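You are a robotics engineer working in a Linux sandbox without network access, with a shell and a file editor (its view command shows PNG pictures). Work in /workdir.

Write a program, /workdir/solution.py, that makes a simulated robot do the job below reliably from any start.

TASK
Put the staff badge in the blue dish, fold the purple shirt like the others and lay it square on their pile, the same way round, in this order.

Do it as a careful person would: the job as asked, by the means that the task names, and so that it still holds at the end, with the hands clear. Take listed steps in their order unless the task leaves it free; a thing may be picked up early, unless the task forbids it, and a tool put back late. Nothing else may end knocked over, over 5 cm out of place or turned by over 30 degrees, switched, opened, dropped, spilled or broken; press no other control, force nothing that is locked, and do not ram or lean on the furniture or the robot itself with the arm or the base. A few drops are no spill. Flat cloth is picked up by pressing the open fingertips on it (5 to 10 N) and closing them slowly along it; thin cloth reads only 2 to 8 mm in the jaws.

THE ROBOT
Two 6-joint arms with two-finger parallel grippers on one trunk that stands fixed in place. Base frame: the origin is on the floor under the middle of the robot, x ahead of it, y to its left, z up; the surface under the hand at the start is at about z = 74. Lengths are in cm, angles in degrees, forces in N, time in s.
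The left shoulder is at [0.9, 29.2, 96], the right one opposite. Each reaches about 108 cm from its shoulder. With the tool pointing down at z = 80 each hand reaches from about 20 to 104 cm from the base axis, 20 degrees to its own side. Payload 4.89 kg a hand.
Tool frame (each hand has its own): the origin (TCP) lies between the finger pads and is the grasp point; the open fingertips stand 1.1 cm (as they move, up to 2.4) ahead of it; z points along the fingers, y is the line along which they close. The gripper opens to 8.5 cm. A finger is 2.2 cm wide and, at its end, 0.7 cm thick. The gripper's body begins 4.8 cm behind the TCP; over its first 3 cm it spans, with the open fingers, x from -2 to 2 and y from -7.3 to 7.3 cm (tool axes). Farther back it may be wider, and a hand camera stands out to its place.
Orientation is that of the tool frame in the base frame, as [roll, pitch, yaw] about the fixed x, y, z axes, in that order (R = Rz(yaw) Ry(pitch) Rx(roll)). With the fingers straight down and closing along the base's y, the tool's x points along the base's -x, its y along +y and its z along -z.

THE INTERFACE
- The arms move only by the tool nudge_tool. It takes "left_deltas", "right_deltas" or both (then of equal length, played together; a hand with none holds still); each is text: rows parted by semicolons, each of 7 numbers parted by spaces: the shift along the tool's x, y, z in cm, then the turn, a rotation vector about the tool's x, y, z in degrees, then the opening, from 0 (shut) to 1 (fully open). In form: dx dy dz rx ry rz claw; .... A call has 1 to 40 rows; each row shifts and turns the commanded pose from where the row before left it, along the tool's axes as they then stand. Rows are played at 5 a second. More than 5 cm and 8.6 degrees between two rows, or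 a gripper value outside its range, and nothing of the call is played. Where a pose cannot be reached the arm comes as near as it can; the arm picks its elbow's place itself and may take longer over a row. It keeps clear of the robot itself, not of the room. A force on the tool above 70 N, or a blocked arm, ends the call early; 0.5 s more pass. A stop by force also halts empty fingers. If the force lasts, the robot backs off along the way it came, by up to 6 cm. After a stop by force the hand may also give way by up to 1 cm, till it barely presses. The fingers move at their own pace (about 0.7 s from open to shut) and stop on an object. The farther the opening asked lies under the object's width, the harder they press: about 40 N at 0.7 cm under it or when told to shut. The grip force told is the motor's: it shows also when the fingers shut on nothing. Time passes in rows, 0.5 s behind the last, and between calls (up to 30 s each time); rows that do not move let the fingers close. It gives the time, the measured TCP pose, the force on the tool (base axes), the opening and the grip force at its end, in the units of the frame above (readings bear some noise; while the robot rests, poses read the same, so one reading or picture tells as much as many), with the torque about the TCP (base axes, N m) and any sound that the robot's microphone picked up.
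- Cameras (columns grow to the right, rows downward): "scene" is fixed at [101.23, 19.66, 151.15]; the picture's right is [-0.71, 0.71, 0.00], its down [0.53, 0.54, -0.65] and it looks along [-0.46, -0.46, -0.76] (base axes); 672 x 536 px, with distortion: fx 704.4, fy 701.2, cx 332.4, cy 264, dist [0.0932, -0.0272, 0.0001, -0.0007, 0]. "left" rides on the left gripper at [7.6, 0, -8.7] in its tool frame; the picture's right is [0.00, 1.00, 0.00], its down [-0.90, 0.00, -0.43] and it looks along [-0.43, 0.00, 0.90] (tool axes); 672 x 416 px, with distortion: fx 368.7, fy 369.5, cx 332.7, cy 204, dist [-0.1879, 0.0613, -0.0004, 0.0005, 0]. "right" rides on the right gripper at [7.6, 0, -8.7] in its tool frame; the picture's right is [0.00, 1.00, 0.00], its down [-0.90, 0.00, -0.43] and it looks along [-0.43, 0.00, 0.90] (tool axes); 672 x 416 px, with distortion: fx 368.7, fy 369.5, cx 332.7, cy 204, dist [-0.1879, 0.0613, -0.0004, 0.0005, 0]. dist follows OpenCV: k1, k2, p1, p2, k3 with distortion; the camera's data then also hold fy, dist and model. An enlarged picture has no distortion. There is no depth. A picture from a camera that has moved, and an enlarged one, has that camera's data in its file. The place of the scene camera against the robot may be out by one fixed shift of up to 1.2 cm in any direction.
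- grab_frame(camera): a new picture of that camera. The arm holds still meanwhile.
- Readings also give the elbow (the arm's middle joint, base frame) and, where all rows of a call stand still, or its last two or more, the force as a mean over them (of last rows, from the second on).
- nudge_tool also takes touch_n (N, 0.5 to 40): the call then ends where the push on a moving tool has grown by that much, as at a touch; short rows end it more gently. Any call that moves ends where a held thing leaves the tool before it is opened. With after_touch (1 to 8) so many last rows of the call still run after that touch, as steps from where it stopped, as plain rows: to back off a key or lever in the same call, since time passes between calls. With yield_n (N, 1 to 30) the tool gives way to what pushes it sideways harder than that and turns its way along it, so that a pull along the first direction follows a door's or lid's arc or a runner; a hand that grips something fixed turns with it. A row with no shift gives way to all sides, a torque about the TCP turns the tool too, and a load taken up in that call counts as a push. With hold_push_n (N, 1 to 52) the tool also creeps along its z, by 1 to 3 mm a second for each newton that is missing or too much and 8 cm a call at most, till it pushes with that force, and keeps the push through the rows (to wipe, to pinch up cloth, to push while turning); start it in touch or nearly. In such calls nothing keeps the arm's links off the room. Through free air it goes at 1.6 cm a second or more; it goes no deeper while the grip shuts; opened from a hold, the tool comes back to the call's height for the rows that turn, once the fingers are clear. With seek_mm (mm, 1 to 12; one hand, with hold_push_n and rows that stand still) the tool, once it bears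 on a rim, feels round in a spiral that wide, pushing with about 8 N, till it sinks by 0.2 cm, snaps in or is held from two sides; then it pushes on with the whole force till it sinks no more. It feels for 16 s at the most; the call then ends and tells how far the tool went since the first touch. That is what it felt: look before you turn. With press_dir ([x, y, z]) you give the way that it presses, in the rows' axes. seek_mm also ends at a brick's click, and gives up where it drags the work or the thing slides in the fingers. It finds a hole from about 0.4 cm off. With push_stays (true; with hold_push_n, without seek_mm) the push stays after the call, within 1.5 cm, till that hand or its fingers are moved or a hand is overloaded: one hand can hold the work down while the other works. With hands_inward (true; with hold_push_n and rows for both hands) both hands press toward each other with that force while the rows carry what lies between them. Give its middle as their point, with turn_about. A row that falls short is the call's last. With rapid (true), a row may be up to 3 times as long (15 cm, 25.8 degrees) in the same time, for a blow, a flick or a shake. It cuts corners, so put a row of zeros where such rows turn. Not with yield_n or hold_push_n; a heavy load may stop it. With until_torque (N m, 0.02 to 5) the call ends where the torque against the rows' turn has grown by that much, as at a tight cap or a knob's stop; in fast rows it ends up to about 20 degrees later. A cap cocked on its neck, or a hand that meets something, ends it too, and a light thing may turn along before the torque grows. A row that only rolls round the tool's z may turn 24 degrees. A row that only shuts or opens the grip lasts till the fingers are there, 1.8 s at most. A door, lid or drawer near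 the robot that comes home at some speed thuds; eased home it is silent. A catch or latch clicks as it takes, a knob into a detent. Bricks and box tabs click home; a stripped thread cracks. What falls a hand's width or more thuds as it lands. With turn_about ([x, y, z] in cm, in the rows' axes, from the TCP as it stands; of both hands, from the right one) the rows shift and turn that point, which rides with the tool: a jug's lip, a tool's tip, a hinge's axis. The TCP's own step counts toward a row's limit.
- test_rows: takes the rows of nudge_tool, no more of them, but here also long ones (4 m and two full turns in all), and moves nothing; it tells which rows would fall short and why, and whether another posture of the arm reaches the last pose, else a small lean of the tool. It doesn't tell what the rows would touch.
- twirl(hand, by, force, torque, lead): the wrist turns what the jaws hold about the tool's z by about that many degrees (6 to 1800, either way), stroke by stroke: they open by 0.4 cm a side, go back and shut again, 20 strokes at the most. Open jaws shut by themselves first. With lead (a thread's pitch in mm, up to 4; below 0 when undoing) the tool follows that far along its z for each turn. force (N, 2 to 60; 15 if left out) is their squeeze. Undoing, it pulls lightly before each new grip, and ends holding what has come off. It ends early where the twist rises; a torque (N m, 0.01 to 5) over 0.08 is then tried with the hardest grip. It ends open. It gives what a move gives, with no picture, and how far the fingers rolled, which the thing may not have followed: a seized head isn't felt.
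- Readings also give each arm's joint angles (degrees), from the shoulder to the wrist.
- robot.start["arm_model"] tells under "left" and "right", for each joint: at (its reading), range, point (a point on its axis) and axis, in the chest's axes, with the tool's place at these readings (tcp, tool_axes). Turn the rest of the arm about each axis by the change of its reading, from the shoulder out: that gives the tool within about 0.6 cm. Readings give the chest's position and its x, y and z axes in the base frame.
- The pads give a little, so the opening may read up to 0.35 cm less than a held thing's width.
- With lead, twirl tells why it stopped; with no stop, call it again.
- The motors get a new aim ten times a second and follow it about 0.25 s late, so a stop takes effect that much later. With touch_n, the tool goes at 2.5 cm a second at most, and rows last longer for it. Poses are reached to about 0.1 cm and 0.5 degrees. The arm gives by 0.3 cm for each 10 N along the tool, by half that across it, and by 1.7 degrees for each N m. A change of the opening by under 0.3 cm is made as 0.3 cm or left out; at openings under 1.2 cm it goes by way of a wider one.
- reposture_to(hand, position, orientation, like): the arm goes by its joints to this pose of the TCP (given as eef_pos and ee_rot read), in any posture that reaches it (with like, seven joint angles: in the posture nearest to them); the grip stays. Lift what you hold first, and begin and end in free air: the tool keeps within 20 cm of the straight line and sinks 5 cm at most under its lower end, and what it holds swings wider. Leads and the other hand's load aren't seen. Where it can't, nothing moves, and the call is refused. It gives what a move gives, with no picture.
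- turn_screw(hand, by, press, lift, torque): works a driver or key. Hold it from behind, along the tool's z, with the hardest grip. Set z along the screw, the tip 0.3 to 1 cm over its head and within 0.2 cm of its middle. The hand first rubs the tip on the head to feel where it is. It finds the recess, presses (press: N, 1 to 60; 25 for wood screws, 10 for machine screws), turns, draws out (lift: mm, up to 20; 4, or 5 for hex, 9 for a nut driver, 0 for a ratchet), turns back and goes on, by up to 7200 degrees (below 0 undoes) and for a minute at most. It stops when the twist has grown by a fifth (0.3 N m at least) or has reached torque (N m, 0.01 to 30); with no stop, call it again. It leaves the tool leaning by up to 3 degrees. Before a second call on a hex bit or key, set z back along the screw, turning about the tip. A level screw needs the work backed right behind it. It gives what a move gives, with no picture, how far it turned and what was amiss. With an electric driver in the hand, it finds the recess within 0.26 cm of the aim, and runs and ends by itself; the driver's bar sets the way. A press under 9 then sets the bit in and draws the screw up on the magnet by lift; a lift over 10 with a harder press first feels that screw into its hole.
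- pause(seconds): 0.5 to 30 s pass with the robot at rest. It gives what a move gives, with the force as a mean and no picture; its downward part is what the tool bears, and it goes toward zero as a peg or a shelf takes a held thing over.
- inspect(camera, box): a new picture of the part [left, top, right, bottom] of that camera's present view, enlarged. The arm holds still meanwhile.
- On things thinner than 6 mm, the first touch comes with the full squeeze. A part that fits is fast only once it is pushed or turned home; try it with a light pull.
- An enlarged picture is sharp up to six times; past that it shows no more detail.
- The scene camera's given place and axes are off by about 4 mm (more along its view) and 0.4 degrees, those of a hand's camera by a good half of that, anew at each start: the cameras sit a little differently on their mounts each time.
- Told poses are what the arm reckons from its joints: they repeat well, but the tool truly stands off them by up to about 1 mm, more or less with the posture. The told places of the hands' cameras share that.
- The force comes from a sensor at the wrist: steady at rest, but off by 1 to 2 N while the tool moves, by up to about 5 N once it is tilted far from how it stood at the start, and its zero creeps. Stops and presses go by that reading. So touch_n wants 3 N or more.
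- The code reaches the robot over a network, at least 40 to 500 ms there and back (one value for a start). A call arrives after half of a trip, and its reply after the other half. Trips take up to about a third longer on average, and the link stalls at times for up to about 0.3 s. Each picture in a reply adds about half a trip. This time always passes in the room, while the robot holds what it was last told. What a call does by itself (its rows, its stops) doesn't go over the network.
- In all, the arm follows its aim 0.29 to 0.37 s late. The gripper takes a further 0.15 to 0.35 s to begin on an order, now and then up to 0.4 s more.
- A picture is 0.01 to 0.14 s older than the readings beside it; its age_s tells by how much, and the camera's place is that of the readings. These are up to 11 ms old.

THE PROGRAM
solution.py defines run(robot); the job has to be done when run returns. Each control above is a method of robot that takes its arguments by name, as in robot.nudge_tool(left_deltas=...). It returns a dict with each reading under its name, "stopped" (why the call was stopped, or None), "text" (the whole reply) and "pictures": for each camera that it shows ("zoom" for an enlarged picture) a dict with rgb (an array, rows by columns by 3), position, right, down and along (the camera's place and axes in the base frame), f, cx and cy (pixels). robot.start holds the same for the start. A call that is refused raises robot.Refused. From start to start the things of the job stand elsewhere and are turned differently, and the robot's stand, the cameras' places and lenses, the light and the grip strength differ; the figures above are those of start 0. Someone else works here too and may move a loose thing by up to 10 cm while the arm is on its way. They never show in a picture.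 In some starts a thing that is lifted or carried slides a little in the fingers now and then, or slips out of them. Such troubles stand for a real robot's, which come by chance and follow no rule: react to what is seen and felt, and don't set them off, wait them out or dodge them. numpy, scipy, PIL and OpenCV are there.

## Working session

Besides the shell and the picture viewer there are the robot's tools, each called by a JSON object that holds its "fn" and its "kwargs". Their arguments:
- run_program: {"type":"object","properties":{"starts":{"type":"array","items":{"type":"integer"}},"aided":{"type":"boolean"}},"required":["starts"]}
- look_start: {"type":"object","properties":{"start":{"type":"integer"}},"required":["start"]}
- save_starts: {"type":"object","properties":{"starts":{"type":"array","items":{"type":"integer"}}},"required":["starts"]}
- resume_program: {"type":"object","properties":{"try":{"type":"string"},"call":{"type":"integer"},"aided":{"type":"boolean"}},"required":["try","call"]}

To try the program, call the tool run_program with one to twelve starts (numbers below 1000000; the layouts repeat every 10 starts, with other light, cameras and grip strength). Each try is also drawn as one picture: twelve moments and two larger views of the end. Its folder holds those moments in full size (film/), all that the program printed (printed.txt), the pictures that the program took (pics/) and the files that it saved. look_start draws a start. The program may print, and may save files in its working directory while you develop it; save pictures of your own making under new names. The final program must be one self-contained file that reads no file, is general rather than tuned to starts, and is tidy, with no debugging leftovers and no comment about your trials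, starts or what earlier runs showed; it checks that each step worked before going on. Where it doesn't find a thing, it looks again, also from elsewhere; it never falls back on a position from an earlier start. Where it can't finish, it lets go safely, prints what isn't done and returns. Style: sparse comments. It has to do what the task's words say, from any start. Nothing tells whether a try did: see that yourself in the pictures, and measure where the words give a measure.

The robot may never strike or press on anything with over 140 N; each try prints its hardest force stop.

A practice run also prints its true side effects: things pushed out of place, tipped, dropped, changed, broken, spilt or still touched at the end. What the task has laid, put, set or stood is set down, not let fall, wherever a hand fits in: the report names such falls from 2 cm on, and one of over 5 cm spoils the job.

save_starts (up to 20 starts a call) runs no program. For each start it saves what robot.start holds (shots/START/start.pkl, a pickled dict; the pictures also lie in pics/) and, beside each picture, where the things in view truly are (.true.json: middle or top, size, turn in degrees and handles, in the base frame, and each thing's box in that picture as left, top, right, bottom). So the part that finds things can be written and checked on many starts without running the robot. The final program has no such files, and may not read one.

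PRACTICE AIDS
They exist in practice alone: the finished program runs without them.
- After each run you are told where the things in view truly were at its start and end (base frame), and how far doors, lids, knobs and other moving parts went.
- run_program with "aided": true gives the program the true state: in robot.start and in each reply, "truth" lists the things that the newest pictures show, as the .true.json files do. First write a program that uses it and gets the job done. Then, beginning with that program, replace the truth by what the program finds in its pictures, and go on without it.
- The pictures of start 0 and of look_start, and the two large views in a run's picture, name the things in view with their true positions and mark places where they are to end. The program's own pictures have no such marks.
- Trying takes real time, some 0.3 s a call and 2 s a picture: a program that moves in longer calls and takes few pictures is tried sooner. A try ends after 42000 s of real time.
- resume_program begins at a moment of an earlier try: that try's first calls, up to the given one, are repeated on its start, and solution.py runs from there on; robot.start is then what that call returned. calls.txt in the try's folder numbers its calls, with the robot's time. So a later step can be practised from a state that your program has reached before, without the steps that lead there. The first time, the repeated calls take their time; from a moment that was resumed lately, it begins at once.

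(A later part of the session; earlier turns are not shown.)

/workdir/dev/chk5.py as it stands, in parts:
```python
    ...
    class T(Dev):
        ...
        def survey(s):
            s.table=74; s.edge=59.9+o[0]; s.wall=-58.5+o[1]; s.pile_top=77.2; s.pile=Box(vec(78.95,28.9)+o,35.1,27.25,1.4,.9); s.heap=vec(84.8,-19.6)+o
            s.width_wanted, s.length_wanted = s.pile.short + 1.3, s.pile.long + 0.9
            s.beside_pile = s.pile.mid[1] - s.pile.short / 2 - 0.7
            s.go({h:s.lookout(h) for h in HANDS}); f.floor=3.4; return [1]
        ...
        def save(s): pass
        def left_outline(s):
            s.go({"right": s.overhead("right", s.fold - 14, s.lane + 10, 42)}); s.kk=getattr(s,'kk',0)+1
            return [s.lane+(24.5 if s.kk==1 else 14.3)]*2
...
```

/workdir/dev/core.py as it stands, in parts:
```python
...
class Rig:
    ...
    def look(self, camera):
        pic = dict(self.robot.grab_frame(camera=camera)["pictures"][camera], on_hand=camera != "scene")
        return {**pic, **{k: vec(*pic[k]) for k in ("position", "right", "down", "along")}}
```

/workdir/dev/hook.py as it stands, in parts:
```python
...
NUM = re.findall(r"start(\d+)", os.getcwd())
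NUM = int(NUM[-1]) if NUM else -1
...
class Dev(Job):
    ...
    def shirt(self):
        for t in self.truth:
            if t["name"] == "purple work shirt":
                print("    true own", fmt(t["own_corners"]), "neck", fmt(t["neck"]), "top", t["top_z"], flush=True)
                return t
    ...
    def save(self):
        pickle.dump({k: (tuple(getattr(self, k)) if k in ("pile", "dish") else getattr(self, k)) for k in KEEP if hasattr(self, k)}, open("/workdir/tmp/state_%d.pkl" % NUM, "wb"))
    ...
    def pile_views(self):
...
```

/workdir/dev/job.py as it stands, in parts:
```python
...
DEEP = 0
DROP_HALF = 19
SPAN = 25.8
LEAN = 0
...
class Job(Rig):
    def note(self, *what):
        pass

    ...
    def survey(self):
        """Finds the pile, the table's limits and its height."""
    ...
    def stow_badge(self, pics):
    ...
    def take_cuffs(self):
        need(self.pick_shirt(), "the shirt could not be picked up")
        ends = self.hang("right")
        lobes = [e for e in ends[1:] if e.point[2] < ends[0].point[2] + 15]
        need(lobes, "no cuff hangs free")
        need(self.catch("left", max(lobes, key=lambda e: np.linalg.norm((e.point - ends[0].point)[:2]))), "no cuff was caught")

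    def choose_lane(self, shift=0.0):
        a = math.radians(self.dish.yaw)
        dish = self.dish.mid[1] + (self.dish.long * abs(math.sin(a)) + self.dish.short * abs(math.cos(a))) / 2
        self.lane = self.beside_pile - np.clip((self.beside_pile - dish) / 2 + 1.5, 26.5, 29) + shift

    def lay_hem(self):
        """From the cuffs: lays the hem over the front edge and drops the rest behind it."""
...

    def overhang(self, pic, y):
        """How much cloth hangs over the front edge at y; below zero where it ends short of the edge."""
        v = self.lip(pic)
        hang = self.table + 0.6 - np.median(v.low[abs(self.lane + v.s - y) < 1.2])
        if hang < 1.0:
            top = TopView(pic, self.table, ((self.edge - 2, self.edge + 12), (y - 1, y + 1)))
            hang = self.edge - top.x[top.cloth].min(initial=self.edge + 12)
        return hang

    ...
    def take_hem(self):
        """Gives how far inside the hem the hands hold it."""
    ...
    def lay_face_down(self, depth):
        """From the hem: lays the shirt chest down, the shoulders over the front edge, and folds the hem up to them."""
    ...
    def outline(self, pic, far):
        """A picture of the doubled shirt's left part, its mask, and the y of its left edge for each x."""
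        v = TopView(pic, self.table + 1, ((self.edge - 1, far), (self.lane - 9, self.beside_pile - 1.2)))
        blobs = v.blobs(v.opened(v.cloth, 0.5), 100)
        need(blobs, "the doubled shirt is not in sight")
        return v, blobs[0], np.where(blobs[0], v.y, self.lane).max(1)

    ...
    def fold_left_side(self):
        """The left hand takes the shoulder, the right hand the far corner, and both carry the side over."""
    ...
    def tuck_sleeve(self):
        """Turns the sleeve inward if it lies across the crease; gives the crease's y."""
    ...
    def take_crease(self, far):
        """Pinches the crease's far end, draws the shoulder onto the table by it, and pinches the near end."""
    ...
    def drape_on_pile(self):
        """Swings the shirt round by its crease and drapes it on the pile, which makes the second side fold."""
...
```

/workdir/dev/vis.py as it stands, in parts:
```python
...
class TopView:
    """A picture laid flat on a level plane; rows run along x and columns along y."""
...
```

```bash
cd /workdir/dev; sed -n 1,12p job.py; sed -n '/def lay_face_down/,$p' job.py; grep -n "most" core.py; grep -n "SLOW" hook.py
```

```text
INSET = 3.0
SHIRT = 71.3
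COLLAR_OUT = 10.6
DEEP = 0
DROP_HALF = 19
SPAN = 25.8
LEAN = 0


def need(condition, otherwise):
    def lay_face_down(self, depth):
        """From the hem: lays the shirt chest down, the shoulders over the front edge, and folds the hem up to them."""
        e = self.edge
        self.half = half = (self.tip("left")[1] - self.tip("right")[1]) / 2
        length = SHIRT - depth - COLLAR_OUT
        self.fold = fold = e - COLLAR_OUT + self.length_wanted
        panel = e + length - fold - 4.4
        rots = self.leaning(60, [(e - 6, length, half), (e + 4, 68, half), (fold + 4.5, panel + 4, half), (e + 24, 46, half)], 90)
        low = self.leaning(55, [(fold - panel, 2, half), (fold - 8, 14, half)], 90)
        self.carry({h: (self.pos[h] + vec(1, 0, 8),) for h in HANDS}, self.pair(e + 10, 30, half, rots), self.pair(e + 4, 68, half, rots))
        self.note("hem hang")
        brush = [self.pair(e - 7, length - 1 - DEEP, half, rots), self.pair(e + 10, length - 1 - DEEP, half, rots),
                 self.pair(e + 10, length - 1.6, half, rots)] if DEEP else [self.pair(e - 6, length - 1, half, rots, step=3), self.pair(e + 5, length - 1, half, rots)]
        self.carry(self.pair(e - 6, 66, half, rots, step=2.5), *brush, step=3.5)
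        self.note("edge contact")
        self.carry(*(self.pair(e + length - lag(z, 7), z, half, rots) for z in (48, 38)),
                   self.pair(fold + 4.5, panel + 4, half, rots),
                   *(self.pair(fold - panel + lag(z), z, half, low if z < 16 else rots) for z in (panel - 2, 14, 7, 1.8)), step=3.5)
        self.note("hem laid")
        self.let_go(HANDS)

    def reaching(self, hand, point, yaw, tilt, side, opening=0.0, toward=None, least=0):
        """The pose down(yaw, tilt, side) at a point, leaned and turned back as far as the arm's reach and wrist need."""
        def score(pose):
            return self.clear(hand, pose) - 0.8 - 99 * (yaw > 90 and posture(hand, *pose[:2])[0][5] * SIDE[hand] < -60)

        if toward is None:
            toward = math.degrees(math.atan2(point[1] - SIDE[hand] * 42, point[0] - 6))
        return first((tips(point, turn(along(toward - 90), lean) @ down(yaw - less, tilt, side), opening)
                      for lean in range(least, 75, 3) for less in range(0, 50 if yaw > 90 else 1, 3)), score)

    def outline(self, pic, far):
        """A picture of the doubled shirt's left part, its mask, and the y of its left edge for each x."""
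        v = TopView(pic, self.table + 1, ((self.edge - 1, far), (self.lane - 9, self.beside_pile - 1.2)))
        blobs = v.blobs(v.opened(v.cloth, 0.5), 100)
        need(blobs, "the doubled shirt is not in sight")
        return v, blobs[0], np.where(blobs[0], v.y, self.lane).max(1)

    def look_at_fold(self):
        """Measures the cross fold; gives the y of its left end, and the point that sticks out farthest to the left."""
        self.go({"right": self.overhead("right", self.fold - 14, self.lane + 10, 42)})
        v, mask, rim = self.outline(self.look("right"), self.fold + 10)
        fold = np.median(np.where(mask, v.x, 0).max(0)[abs(v.y[0] - self.lane) < 9]) - 0.2
        need(abs(fold - self.fold) < 4, "the cross fold is out of place")
        self.fold, x = fold, v.x[:, 0]
        i = np.argmax(rim * (x > self.edge) - 999 * (x <= self.edge))
        return np.median(rim[abs(x - fold + 2.6) < 1.5]), vec(x[i], rim[i])

    def edge_pinch(self, hand, x, rim, depth, yaw, tilt, side=-90):
        """The pose for a pinch across the left edge, the outer fingertip pressing on the table."""
        opening = (depth + 1.0) / math.cos(math.radians(tilt))
        spot = vec(x, min(rim + 1.0, self.beside_pile - 2.4) - (depth + 1.0) / 2, self.table)
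        r = self.reaching(hand, spot + UP, yaw, tilt, side, opening, 0)[1]
        return tips(spot + UP * (1.1 * abs(r[2, 0]) + opening / 2 * abs(r[2, 1]) - 0.2), r, opening)

    def press_and_shut(self, poses):
        self.go(poses, step=0.5, touch_n=12)
        self.note("pressed")
        self.go({h: (self.pos[h] + 0.15 * UP, None, 0.0) for h in poses})

    def fold_left_side(self):
        """The left hand takes the shoulder, the right hand the far corner, and both carry the side over."""
        crease = self.lane + self.width_wanted / 2
        pic = self.front_pictures(["left"])["left"]
        spots = [(self.lane + u, self.overhang(pic, self.lane + u)) for u in np.arange(18.5, 22.1, 0.5)]
        shoulder = min(spots, key=lambda s: abs(s[1] - 4.5) + 0.4 * abs(s[0] - self.lane - 20.5))
        self.note("overhangs", [self.overhang(pic, self.lane + u) for u in (0, 4, 7, 10, 14, 17, 20, 23, 26)], shoulder)
        self.go({"left": (self.pos["left"] + vec(0, 16, 0),)})
        rim = self.look_at_fold()[0]
        p, r, opening = pose = self.edge_pinch("right", self.fold - 2.4, rim, 3.0, 0, 6)
        self.note("rim", rim - self.lane, self.fold - self.edge)
        self.go(*together([{"right": (p + 12 * UP, r, opening)}, {"right": (p + 3 * UP,)}], self.hook("left", *shoulder, 90)))
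        self.press_and_shut({"right": pose})
        self.note("corner")
        need(self.holding(*HANDS), "the side could not be taken")

        def arc(hand, inside, angle):
            x, y, _ = self.tip(hand)
            radius, a = y - inside - crease, math.radians(angle)
            return vec(x, crease + radius * math.cos(a), self.table + radius * math.sin(a) + 0.8 + angle / 120)

        self.carry(*({"right": self.reaching("right", arc("right", 1.2, angle), -angle / 12, 0.28 * angle, 75, toward=0),
                      "left": tips(arc("left", 0, angle), self.rot["left"] @ turn(UP, angle))}
                     for angle in (45, 90, 135, 180)), step=2.5, most=14)
        self.note("folded")
        self.let_go(HANDS, 2.5)
        self.go({"right": (self.pos["right"] + 12 * UP,), "left": (self.pos["left"] + vec(-2, 18, 10),)})

    def tuck_sleeve(self):
        """Turns the sleeve inward if it lies across the crease; gives the crease's y."""
        for tries_left in (2, 1, 0):
            far, (x, y) = self.look_at_fold()
            crease = max(far, self.lane + self.width_wanted / 2)
            self.note("outline", far - self.lane, x - self.edge, y - self.lane, self.fold - self.edge)
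            if y < crease + 1.7 or not tries_left:
                return far
            spot = vec(max(x + 1, self.edge + 2.8), min(max(crease + 1.6, y - 2.2), self.beside_pile - 2.5))
            held = self.pinch({"right": (spot, down(90))}, 4.5)
            self.note("sleeve")
            if held and self.width("right") < 0.75:
                self.go(*({"right": tips(vec(spot[0] + 1, y, self.table + z), down(90))}
                          for y, z in ((crease - 3, 7), (crease - 11, 9), (crease - 18, 3.5))), step=3)
            self.let_go(["right"], 4.0)

    def take_crease(self, far):
        """Pinches the crease's far end, draws the shoulder onto the table by it, and pinches the near end."""
        p, r, w = pose = self.edge_pinch("right", self.fold - 2.4, far, 4.2, 168, 14)
        self.go({"right": (p + vec(-3, -4, 12), r, w)}, {"right": (p + 4 * UP,)})
        self.press_and_shut({"right": pose})
        need(self.holding("right"), "the crease could not be taken")
        end = vec(self.edge + self.length_wanted - 4.1, self.tip("right")[1], self.table + 2.5)
        x = end[0] - SPAN
        r = self.edge_pinch("left", x, far, 4.4, 166, 19, -66)[1]
        self.go({"right": (self.pos["right"] + 1.5 * UP,)}, {"right": self.reaching("right", end, 168, 8, -90, toward=0), "step": 2},
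                {"left": (*gaze(r, vec(x, far, self.table), 29), 6.0)}, most=14)
        v, mask, rim = self.outline(self.look("left"), x + 12)
        near = np.median(rim[abs(v.x[:, 0] - x) < 1.5])
        self.note("drawn", far - self.lane, near - self.lane, np.where(mask, v.x, 999).min(0)[abs(v.y[0] - near + 3) < 1].mean() - self.edge, x - self.edge)
        p, r, w = pose = self.edge_pinch("left", x, near, 4.4, 166, 19, -66)
        self.go({"left": (p + 4 * UP, r, w)})
        self.press_and_shut({"left": pose})
        self.note("crease")
        need(self.holding(*HANDS), "the crease could not be taken")

    def drape_on_pile(self):
        """Swings the shirt round by its crease and drapes it on the pile, which makes the second side fold."""
        pile, depth, width = self.pile, 3.4, self.width_wanted
        span = np.linalg.norm((self.tip("left") - self.tip("right"))[:2]) - 0.5
        start = (self.tip("left") + self.tip("right")) / 2
        ahead, left = along(pile.yaw), along(pile.yaw + 90)
        end = vec(*pile.mid, self.pile_top) + (span / 2 + 2.5 - pile.long / 2) * ahead + (width / 2 - depth) * left

        def both(mid, heading, tilts=None):
            spread = 14 + 18 * abs(math.cos(math.radians(heading)))
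            yaw = max(heading - 20, pile.yaw)
            return {h: self.reaching(h, mid + SIDE[h] * span / 2 * along(heading), yaw, tilt, -SIDE[h] * 90,
                                     least=LEAN * (h == "left" and heading < 20))
                    for h, tilt in zip(HANDS, tilts or (spread, spread))}

        high = self.pile_top + 51
        body = width - 1.6
        side = self.half + INSET + width / 2 - 2.4
        landing = 2 * body - side - 4
        over = end - (landing - 2) * left
        self.carry({h: (self.pos[h] + vec(0, -3, 6),) for h in HANDS}, both(start + vec(-4, -8, 18), 180, (30, 20)),
                   both(start + vec(-9, -11, 36), 170), step=3.5, most=11)
        self.note("lifted")
        swing = vec(self.edge + 8, self.lane + 10, high)
        self.carry(*(both(swing + (vec(*over[:2], high) - swing) * (1 - h / 180) ** 2, h) for h in (140, 105, 70, 35)),
                   both(vec(*over[:2], high), pile.yaw), {"rows": 2}, step=4, most=12)
        self.note("swung")
        path = [(landing, side + 1), (body + 3, body + 3), (body - 2, body - 2.5)]
        legs = [both(end - u * left + z * UP, pile.yaw) for u, z in path]
        for u, z in ((16, 15.5), (9, 8.5), (4, 4.5), (0, 2.3)):
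            legs.append(both(end - u * left + z * UP, pile.yaw, (32, 10 + z)))
        self.carry(*legs, step=2.5, most=12)
        self.note("draped")
        p, back = dict(self.pos), -self.rot["left"][:, 2]
        self.go({"left": (p["left"] + 0.3 * UP, None, 3.5), "right": (p["right"], None, 4.0)}, {"rows": 2},
                {"left": (p["left"] + 1.5 * back + vec(0, 0.7, 0),), "right": (p["right"] + vec(0, 1, 1),), "rows": 3},
                {"left": (p["left"] + 4 * back + vec(0, 2.5, -0.5),), "right": (p["right"] + vec(-1, 1.5, 4),), "rows": 3},
                {"left": (p["left"] + 6 * back + vec(-3, 3, 9),), "right": (p["right"] + vec(-7, -3, 14),)})
166:    def go(self, *legs, step=4.5, spin=8.0, most=22, **options):
167:        """Plays the legs, in calls of at most so many rows; gives the reason if the robot stopped early."""
170:        size = math.ceil(count / math.ceil(count / (40 if options else most)))
55:            if now - self.t_last > 330: print("    SLOW #%d %.0f s" % (self.calls, now - self.t_last))
```

```bash
cd /workdir/dev; sed -i 's/self.pos\["left"\] + vec(-2, 18, 10)/self.pos["left"] + vec(-8, 20, 12)/' job.py
cat > x1.py <<'E'


def run(robot):
    globals().update(VARIANT.get(NUM, {}))
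    print("variant", VARIANT.get(NUM))
    j = Dev(robot)
    j.snap = ("hem hang", "edge contact", "hem laid", "corner", "folded", "sleeve", "drawn", "crease", "lifted", "swung", "draped")
    try:
        j.stow_badge(j.survey())
        j.choose_lane(); j.save(); print("lane", j.lane)
        j.take_cuffs(); j.lay_hem()
        j.lay_face_down(j.take_hem())
        j.save()
        j.fold_left_side(); j.save(); j.take_crease(j.tuck_sleeve()); j.drape_on_pile()
        j.pile_views()
    except Trouble as t:
        print("TROUBLE", t); j.look("scene"); j.shirt()
    j.note("end")

def V(deep, half, span, lean): return dict(DEEP=deep, DROP_HALF=half, SPAN=span, LEAN=lean)
VARIANT = {40: V(0, 19, 25.8, 0), 41: V(14, 19, 25.8, 15), 42: V(14, 19, 26.8, 0), 43: V(0, 13, 26.8, 15), 44: V(14, 13, 25.8, 0),
           45: V(14, 19, 26.8, 15), 46: V(0, 13, 25.8, 15), 47: V(0, 19, 26.8, 0), 48: V(14, 13, 26.8, 15), 49: V(14, 19, 25.8, 0)}
E
python3 - <<'E'
s=open('chk5.py').read()
a=s.index("        def left_outline(s):"); b=s.index("        def overhang(")
s=s[:a]+'''        def outline(s,pic,far):
            v=TopView(pic, s.table + 1, ((s.edge - 1, far), (s.lane - 9, s.beside_pile - 1.2))); s.kk=getattr(s,'kk',0)+1
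            m=(v.x<s.fold+0.2)&(v.y<s.lane+(24.5 if s.kk==1 else 14.3))
            if s.kk==2: m|=(abs(v.x-s.edge-3)<1)&(v.y<s.lane+19)
            return v,m,np.where(m,v.y,s.lane).max(1)
'''+s[b:]
s=s.replace("s.pile.long + 0.9","s.pile.long + 1.3").replace("L[-34:]","L[-44:]")
open('chk5.py','w').write(s)
E
cat core.py vis.py job.py hook.py x1.py > ../solution.py; python3 chk5.py
```

```text
40 234
    WARN #88 near row 38/39 (1.5 cam w2)
    WARN #93 near row 1/4 (-3.8 cam w2)
    WARN #94 near row 0/9 (-0.0 cam w2)
41 239
    WARN #89 near row 38/39 (1.5 cam w2)
    WARN #94 near row 1/4 (-3.8 cam w2)
    WARN #95 near row 0/9 (-0.0 cam w2)
42 235
    WARN #88 near row 38/39 (2.1 cam w2)
    WARN #93 near row 2/4 (-6.2 cam w2)
    WARN #94 near row 0/9 (-2.9 cam w2)
    WARN #95 near row 0/1 (0.4 cam w2)
    WARN #97 near row 1/13 (0.3 cam w2)
43 236
    WARN #88 near row 37/38 (0.9 cam w2)
    WARN #93 near row 1/4 (-2.7 cam w2)
    WARN #94 near row 0/9 (1.7 cam w2)
44 237
    WARN #88 near row 37/38 (1.5 cam w2)
    WARN #93 near row 1/4 (-0.7 cam w2)
45 237
    WARN #88 near row 38/39 (2.0 cam w2)
    WARN #93 near row 1/4 (-3.1 cam w2)
    WARN #94 near row 0/9 (0.1 cam w2)
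46 234
    WARN #32 right row 20/21 m -0.7 (70.1 -59.3 135.4) (-29.7 -0.3 86.5 140.8 82.1 -5.6) spare 22.2 right -61.2
    WARN #34 right row 8/24 m -0.9 (77.1 -58.5 111.9) (-25.0 16.0 103.5 174.4 85.9 -2.9) spare 31.0 right -61.4
    WARN #37 right row 13/14 m -0.8 (43.1 -39.8 92.2) (-11.1 -3.9 161.4 202.2 99.8 -98.2) spare 68.1 right -44.3
    WARN #46 right row 11/12 m -0.8 (43.1 -39.8 92.2) (-11.1 -3.9 161.4 202.2 99.8 -98.2) spare 68.1 right -44.3
    WARN #58 right row 5/6 m -1.3 (51.2 -44.4 81.8) (-37.2 50.3 156.4 255.4 60.3 -113.5) spare 64.7 right -61.8
    WARN #88 near row 37/38 (1.5 cam w2)
    WARN #93 near row 1/4 (-0.5 cam w2)
47 237
    WARN #89 near row 37/38 (1.7 cam w2)
    WARN #94 near row 2/4 (-5.8 cam w2)
    WARN #95 near row 0/9 (-2.0 cam w2)
    WARN #96 near row 0/1 (1.2 cam w2)
    WARN #98 near row 0/13 (1.2 cam w2)
48 236
    WARN #32 right row 20/21 m -0.7 (70.1 -59.3 135.4) (-29.7 -0.3 86.5 140.8 82.1 -5.6) spare 22.2 right -61.2
    WARN #34 right row 8/24 m -0.9 (77.1 -58.5 111.9) (-25.0 16.0 103.5 174.4 85.9 -2.9) spare 31.0 right -61.4
    WARN #37 right row 13/14 m -0.8 (43.1 -39.8 92.2) (-11.1 -3.9 161.4 202.2 99.8 -98.2) spare 68.1 right -44.3
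    WARN #46 right row 11/12 m -0.8 (43.1 -39.8 92.2) (-11.1 -3.9 161.4 202.2 99.8 -98.2) spare 68.1 right -44.3
    WARN #58 right row 5/6 m -1.3 (51.2 -44.4 81.8) (-37.2 50.3 156.4 255.4 60.3 -113.5) spare 64.7 right -61.8
    WARN #88 near row 37/38 (2.4 cam w2)
    WARN #93 near row 1/4 (0.4 cam w2)
49 239
    WARN #89 near row 37/38 (1.5 cam w2)
    WARN #94 near row 1/4 (-0.7 cam w2)
```

```bash
cd /workdir/dev; sed -i 's/self.reaching("right", end, 168, 8, -90, toward=0)/self.reaching("right", end, 168, 18, 90, toward=0)/; s/self.tip("right")\[1\], self.table + 2.5)/self.tip("right")[1], self.table + 3)/' job.py; cat core.py vis.py job.py hook.py x1.py > ../solution.py; python3 chk5.py | grep -v "right row"; python3 chk5.py 42 | tail -36
```

```text
40 234

41 239

42 235

43 236

44 237

45 237

46 234
47 237

48 236
49 239

#57 t115 r1 hem laid || l (64.7 3.1 75.8) w0.30 F(0.0 0.0 0.0) | r (64.7 -36.9 75.8) w0.30 F(0.0 0.0 0.0)
      q (32.1 54.1 109.4 213.9 115.8 -70.2) z(8.2 0.0 -5.7) y(5.7 -0.0 8.2) (-13.2 52.6 134.5 241.3 79.2 -97.7) z(8.2 -0.0 -5.7) y(-5.7 -0.0 -8.2)
#61 t119 r1 overhangs (4.5 4.5 4.5 4.5 4.5 4.5 4.5 4.5 4.5) (3.6 4.5) || l (48.8 -1.2 91.5) w8.50 F(0.0 0.0 0.0) | r (58.1 -36.9 80.4) w3.00 F(0.0 0.0 0.0)
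      q (49.0 25.7 109.5 151.0 133.2 -40.4) z(6.5 3.0 -7.0) y(7.3 0.0 6.8) (-16.3 45.4 147.0 246.3 76.7 -99.5) z(8.2 -0.0 -5.7) y(-5.7 -0.0 -8.2)
#64 t124 r1 rim 24.2 25.5 || l (48.8 14.8 91.5) w8.50 F(0.0 0.0 0.0) | r (70.1 -6.9 106.1) w8.50 F(0.0 0.0 0.0)
      q (35.0 14.6 131.3 173.1 128.0 -57.7) z(6.5 3.0 -7.0) y(7.3 0.0 6.8) (18.0 32.9 57.3 89.2 89.7 18.0) z(-0.2 -0.0 -10.0) y(0.0 10.0 -0.0)
#67 t136 r1 pressed || l (64.3 3.6 74.4) w0.30 F(0.0 0.0 0.0) | r (88.1 5.2 74.3) w4.02 F(0.0 0.0 0.0)
      q (33.8 66.3 104.7 237.4 121.5 102.9) z(9.4 0.0 -3.4) y(-3.4 -0.0 -9.4) (25.0 76.0 26.5 113.7 101.8 24.7) z(2.6 -1.0 -9.6) y(0.3 9.9 -1.0)
#68 t138 r1 corner || l (64.3 3.6 74.4) w0.30 F(0.0 0.0 0.0) | r (88.1 5.2 74.3) w0.30 F(0.0 0.0 0.0)
      q (33.8 66.3 104.7 237.4 121.5 102.9) z(9.4 0.0 -3.4) y(-3.4 -0.0 -9.4) (25.0 75.9 26.5 113.6 101.8 24.7) z(2.6 -1.0 -9.6) y(0.3 9.9 -1.0)
#71 t144 r1 folded || l (64.3 -8.9 76.3) w0.30 F(0.0 0.0 0.0) | r (88.1 -9.3 76.3) w0.30 F(0.0 0.0 0.0)
      q (44.1 67.2 89.3 219.7 130.8 -71.7) z(9.4 0.0 -3.4) y(3.4 0.0 9.4) (-0.3 62.0 68.9 147.9 41.8 22.3) z(2.0 7.4 -6.4) y(1.6 6.2 7.7)
#76 t151 r1 outline 14.2 2.2 18.8 25.3 || l (48.8 11.1 91.0) w2.50 F(0.0 0.0 0.0) | r (69.9 -6.9 106.1) w8.50 F(0.0 0.0 0.0)
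      q (38.0 36.7 138.3 240.2 125.3 -75.1) z(9.4 0.0 -3.4) y(3.4 0.0 9.4) (18.1 32.5 57.9 89.4 89.7 18.1) z(-0.2 0.0 -10.0) y(0.0 10.0 0.0)
#79 t158 r1 sleeve || l (48.8 11.1 91.0) w2.50 F(0.0 0.0 0.0) | r (68.2 -0.4 74.2) w0.30 F(0.0 0.0 0.0)
      q (38.0 36.7 138.3 240.2 125.3 -75.1) z(9.4 0.0 -3.4) y(3.4 0.0 9.4) (23.5 48.8 77.4 126.2 90.0 -66.5) z(-0.0 0.0 -10.0) y(-10.0 0.0 0.0)
#84 t166 r1 outline 14.2 0.2 14.2 25.0 || l (48.8 11.1 91.0) w2.50 F(0.0 0.0 0.0) | r (69.6 -6.9 106.1) w8.50 F(0.0 0.0 0.0)
      q (38.0 36.7 138.3 240.2 125.3 -75.1) z(9.4 0.0 -3.4) y(3.4 0.0 9.4) (18.1 32.2 58.5 89.6 89.7 18.1) z(-0.2 0.0 -10.0) y(0.0 10.0 0.0)
#87 t175 r1 pressed || l (48.8 11.1 91.0) w2.50 F(0.0 0.0 0.0) | r (87.6 -4.3 74.5) w5.36 F(0.0 0.0 0.0)
      q (38.0 36.7 138.3 240.2 125.3 -75.1) z(9.4 0.0 -3.4) y(3.4 0.0 9.4) (20.7 74.4 26.9 101.9 105.2 -146.7) z(1.0 -2.4 -9.6) y(-2.3 -9.5 2.1)
#92 t186 r1 drawn 14.2 14.2 -1.0 5.5 || l (67.7 2.8 90.4) w6.00 F(0.0 0.0 0.0) | r (97.2 -4.4 77.0) w0.30 F(0.0 0.0 0.0)
      q (16.7 30.0 90.5 133.1 75.7 166.3) z(1.3 -3.0 -9.5) y(-5.4 -8.2 1.8) (10.4 77.4 21.7 114.1 74.4 -157.4) z(2.0 3.1 -9.3) y(-1.4 -9.3 -3.4)
#95 t191 r1 pressed || l (70.4 -4.4 74.6) w5.71 F(0.0 0.0 0.0) | r (97.2 -4.4 77.0) w0.30 F(0.0 0.0 0.0)
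      q (21.6 49.6 83.1 146.6 76.8 171.2) z(1.3 -3.0 -9.5) y(-5.4 -8.2 1.8) (10.4 77.4 21.7 114.1 74.4 -157.4) z(2.0 3.1 -9.3) y(-1.4 -9.3 -3.4)
#96 t192 r1 crease || l (70.5 -4.5 74.3) w0.30 F(0.0 0.0 0.0) | r (97.2 -4.4 77.0) w0.30 F(0.0 0.0 0.0)
      q (21.6 49.5 83.1 146.4 76.8 171.2) z(1.3 -3.0 -9.5) y(-5.4 -8.2 1.8) (10.4 77.4 21.7 114.1 74.4 -157.4) z(2.0 3.1 -9.3) y(-1.4 -9.3 -3.4)
#99 t196 r2 lifted || l (61.9 -13.2 111.7) w0.30 F(0.0 0.0 0.0) | r (87.8 -17.7 111.7) w0.30 F(0.0 0.0 0.0)
      q (25.2 27.0 66.1 107.9 61.6 170.0) z(-0.0 -5.3 -8.5) y(-6.3 -6.6 4.1) (-2.5 49.4 25.6 76.3 57.3 -152.9) z(0.4 5.4 -8.4) y(-4.8 -7.3 -4.9)
#103 t205 r2 swung || l (95.2 22.0 128.2) w0.30 F(0.0 0.0 0.0) | r (69.0 21.4 128.2) w0.30 F(0.0 0.0 0.0)
      q (-7.7 45.8 23.5 100.6 46.3 -4.1) z(4.6 -6.3 -6.2) y(3.2 7.7 -5.5) (27.2 41.8 26.4 99.5 57.6 31.9) z(1.5 6.8 -7.2) y(-1.4 7.4 6.6)
#107 t214 r2 draped || l (94.9 35.0 79.5) w0.30 F(0.0 0.0 0.0) | r (68.6 34.4 79.5) w0.30 F(0.0 0.0 0.0)
      q (-13.2 69.4 31.7 92.9 58.9 -14.1) z(0.0 -5.3 -8.5) y(-0.2 8.5 -5.3) (39.9 75.1 22.7 114.7 78.9 39.5) z(1.0 3.3 -9.4) y(-0.5 9.4 3.3)
    final None pile ((84.0 23.9) 35.1 27.2 1.4 0.9)
#117 t235 r2 end || l (54.9 25.6 87.4) w8.50 F(0.0 0.0 0.0) | r (58.0 -25.0 103.9) w8.50 F(0.0 0.0 0.0)
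      q (20.4 46.4 136.3 249.7 126.4 -81.8) z(9.0 3.0 -3.2) y(3.3 -0.0 9.4) (3.9 6.6 96.7 103.3 90.0 3.9) z(0.0 -0.0 -10.0) y(-0.0 10.0 -0.0)
```

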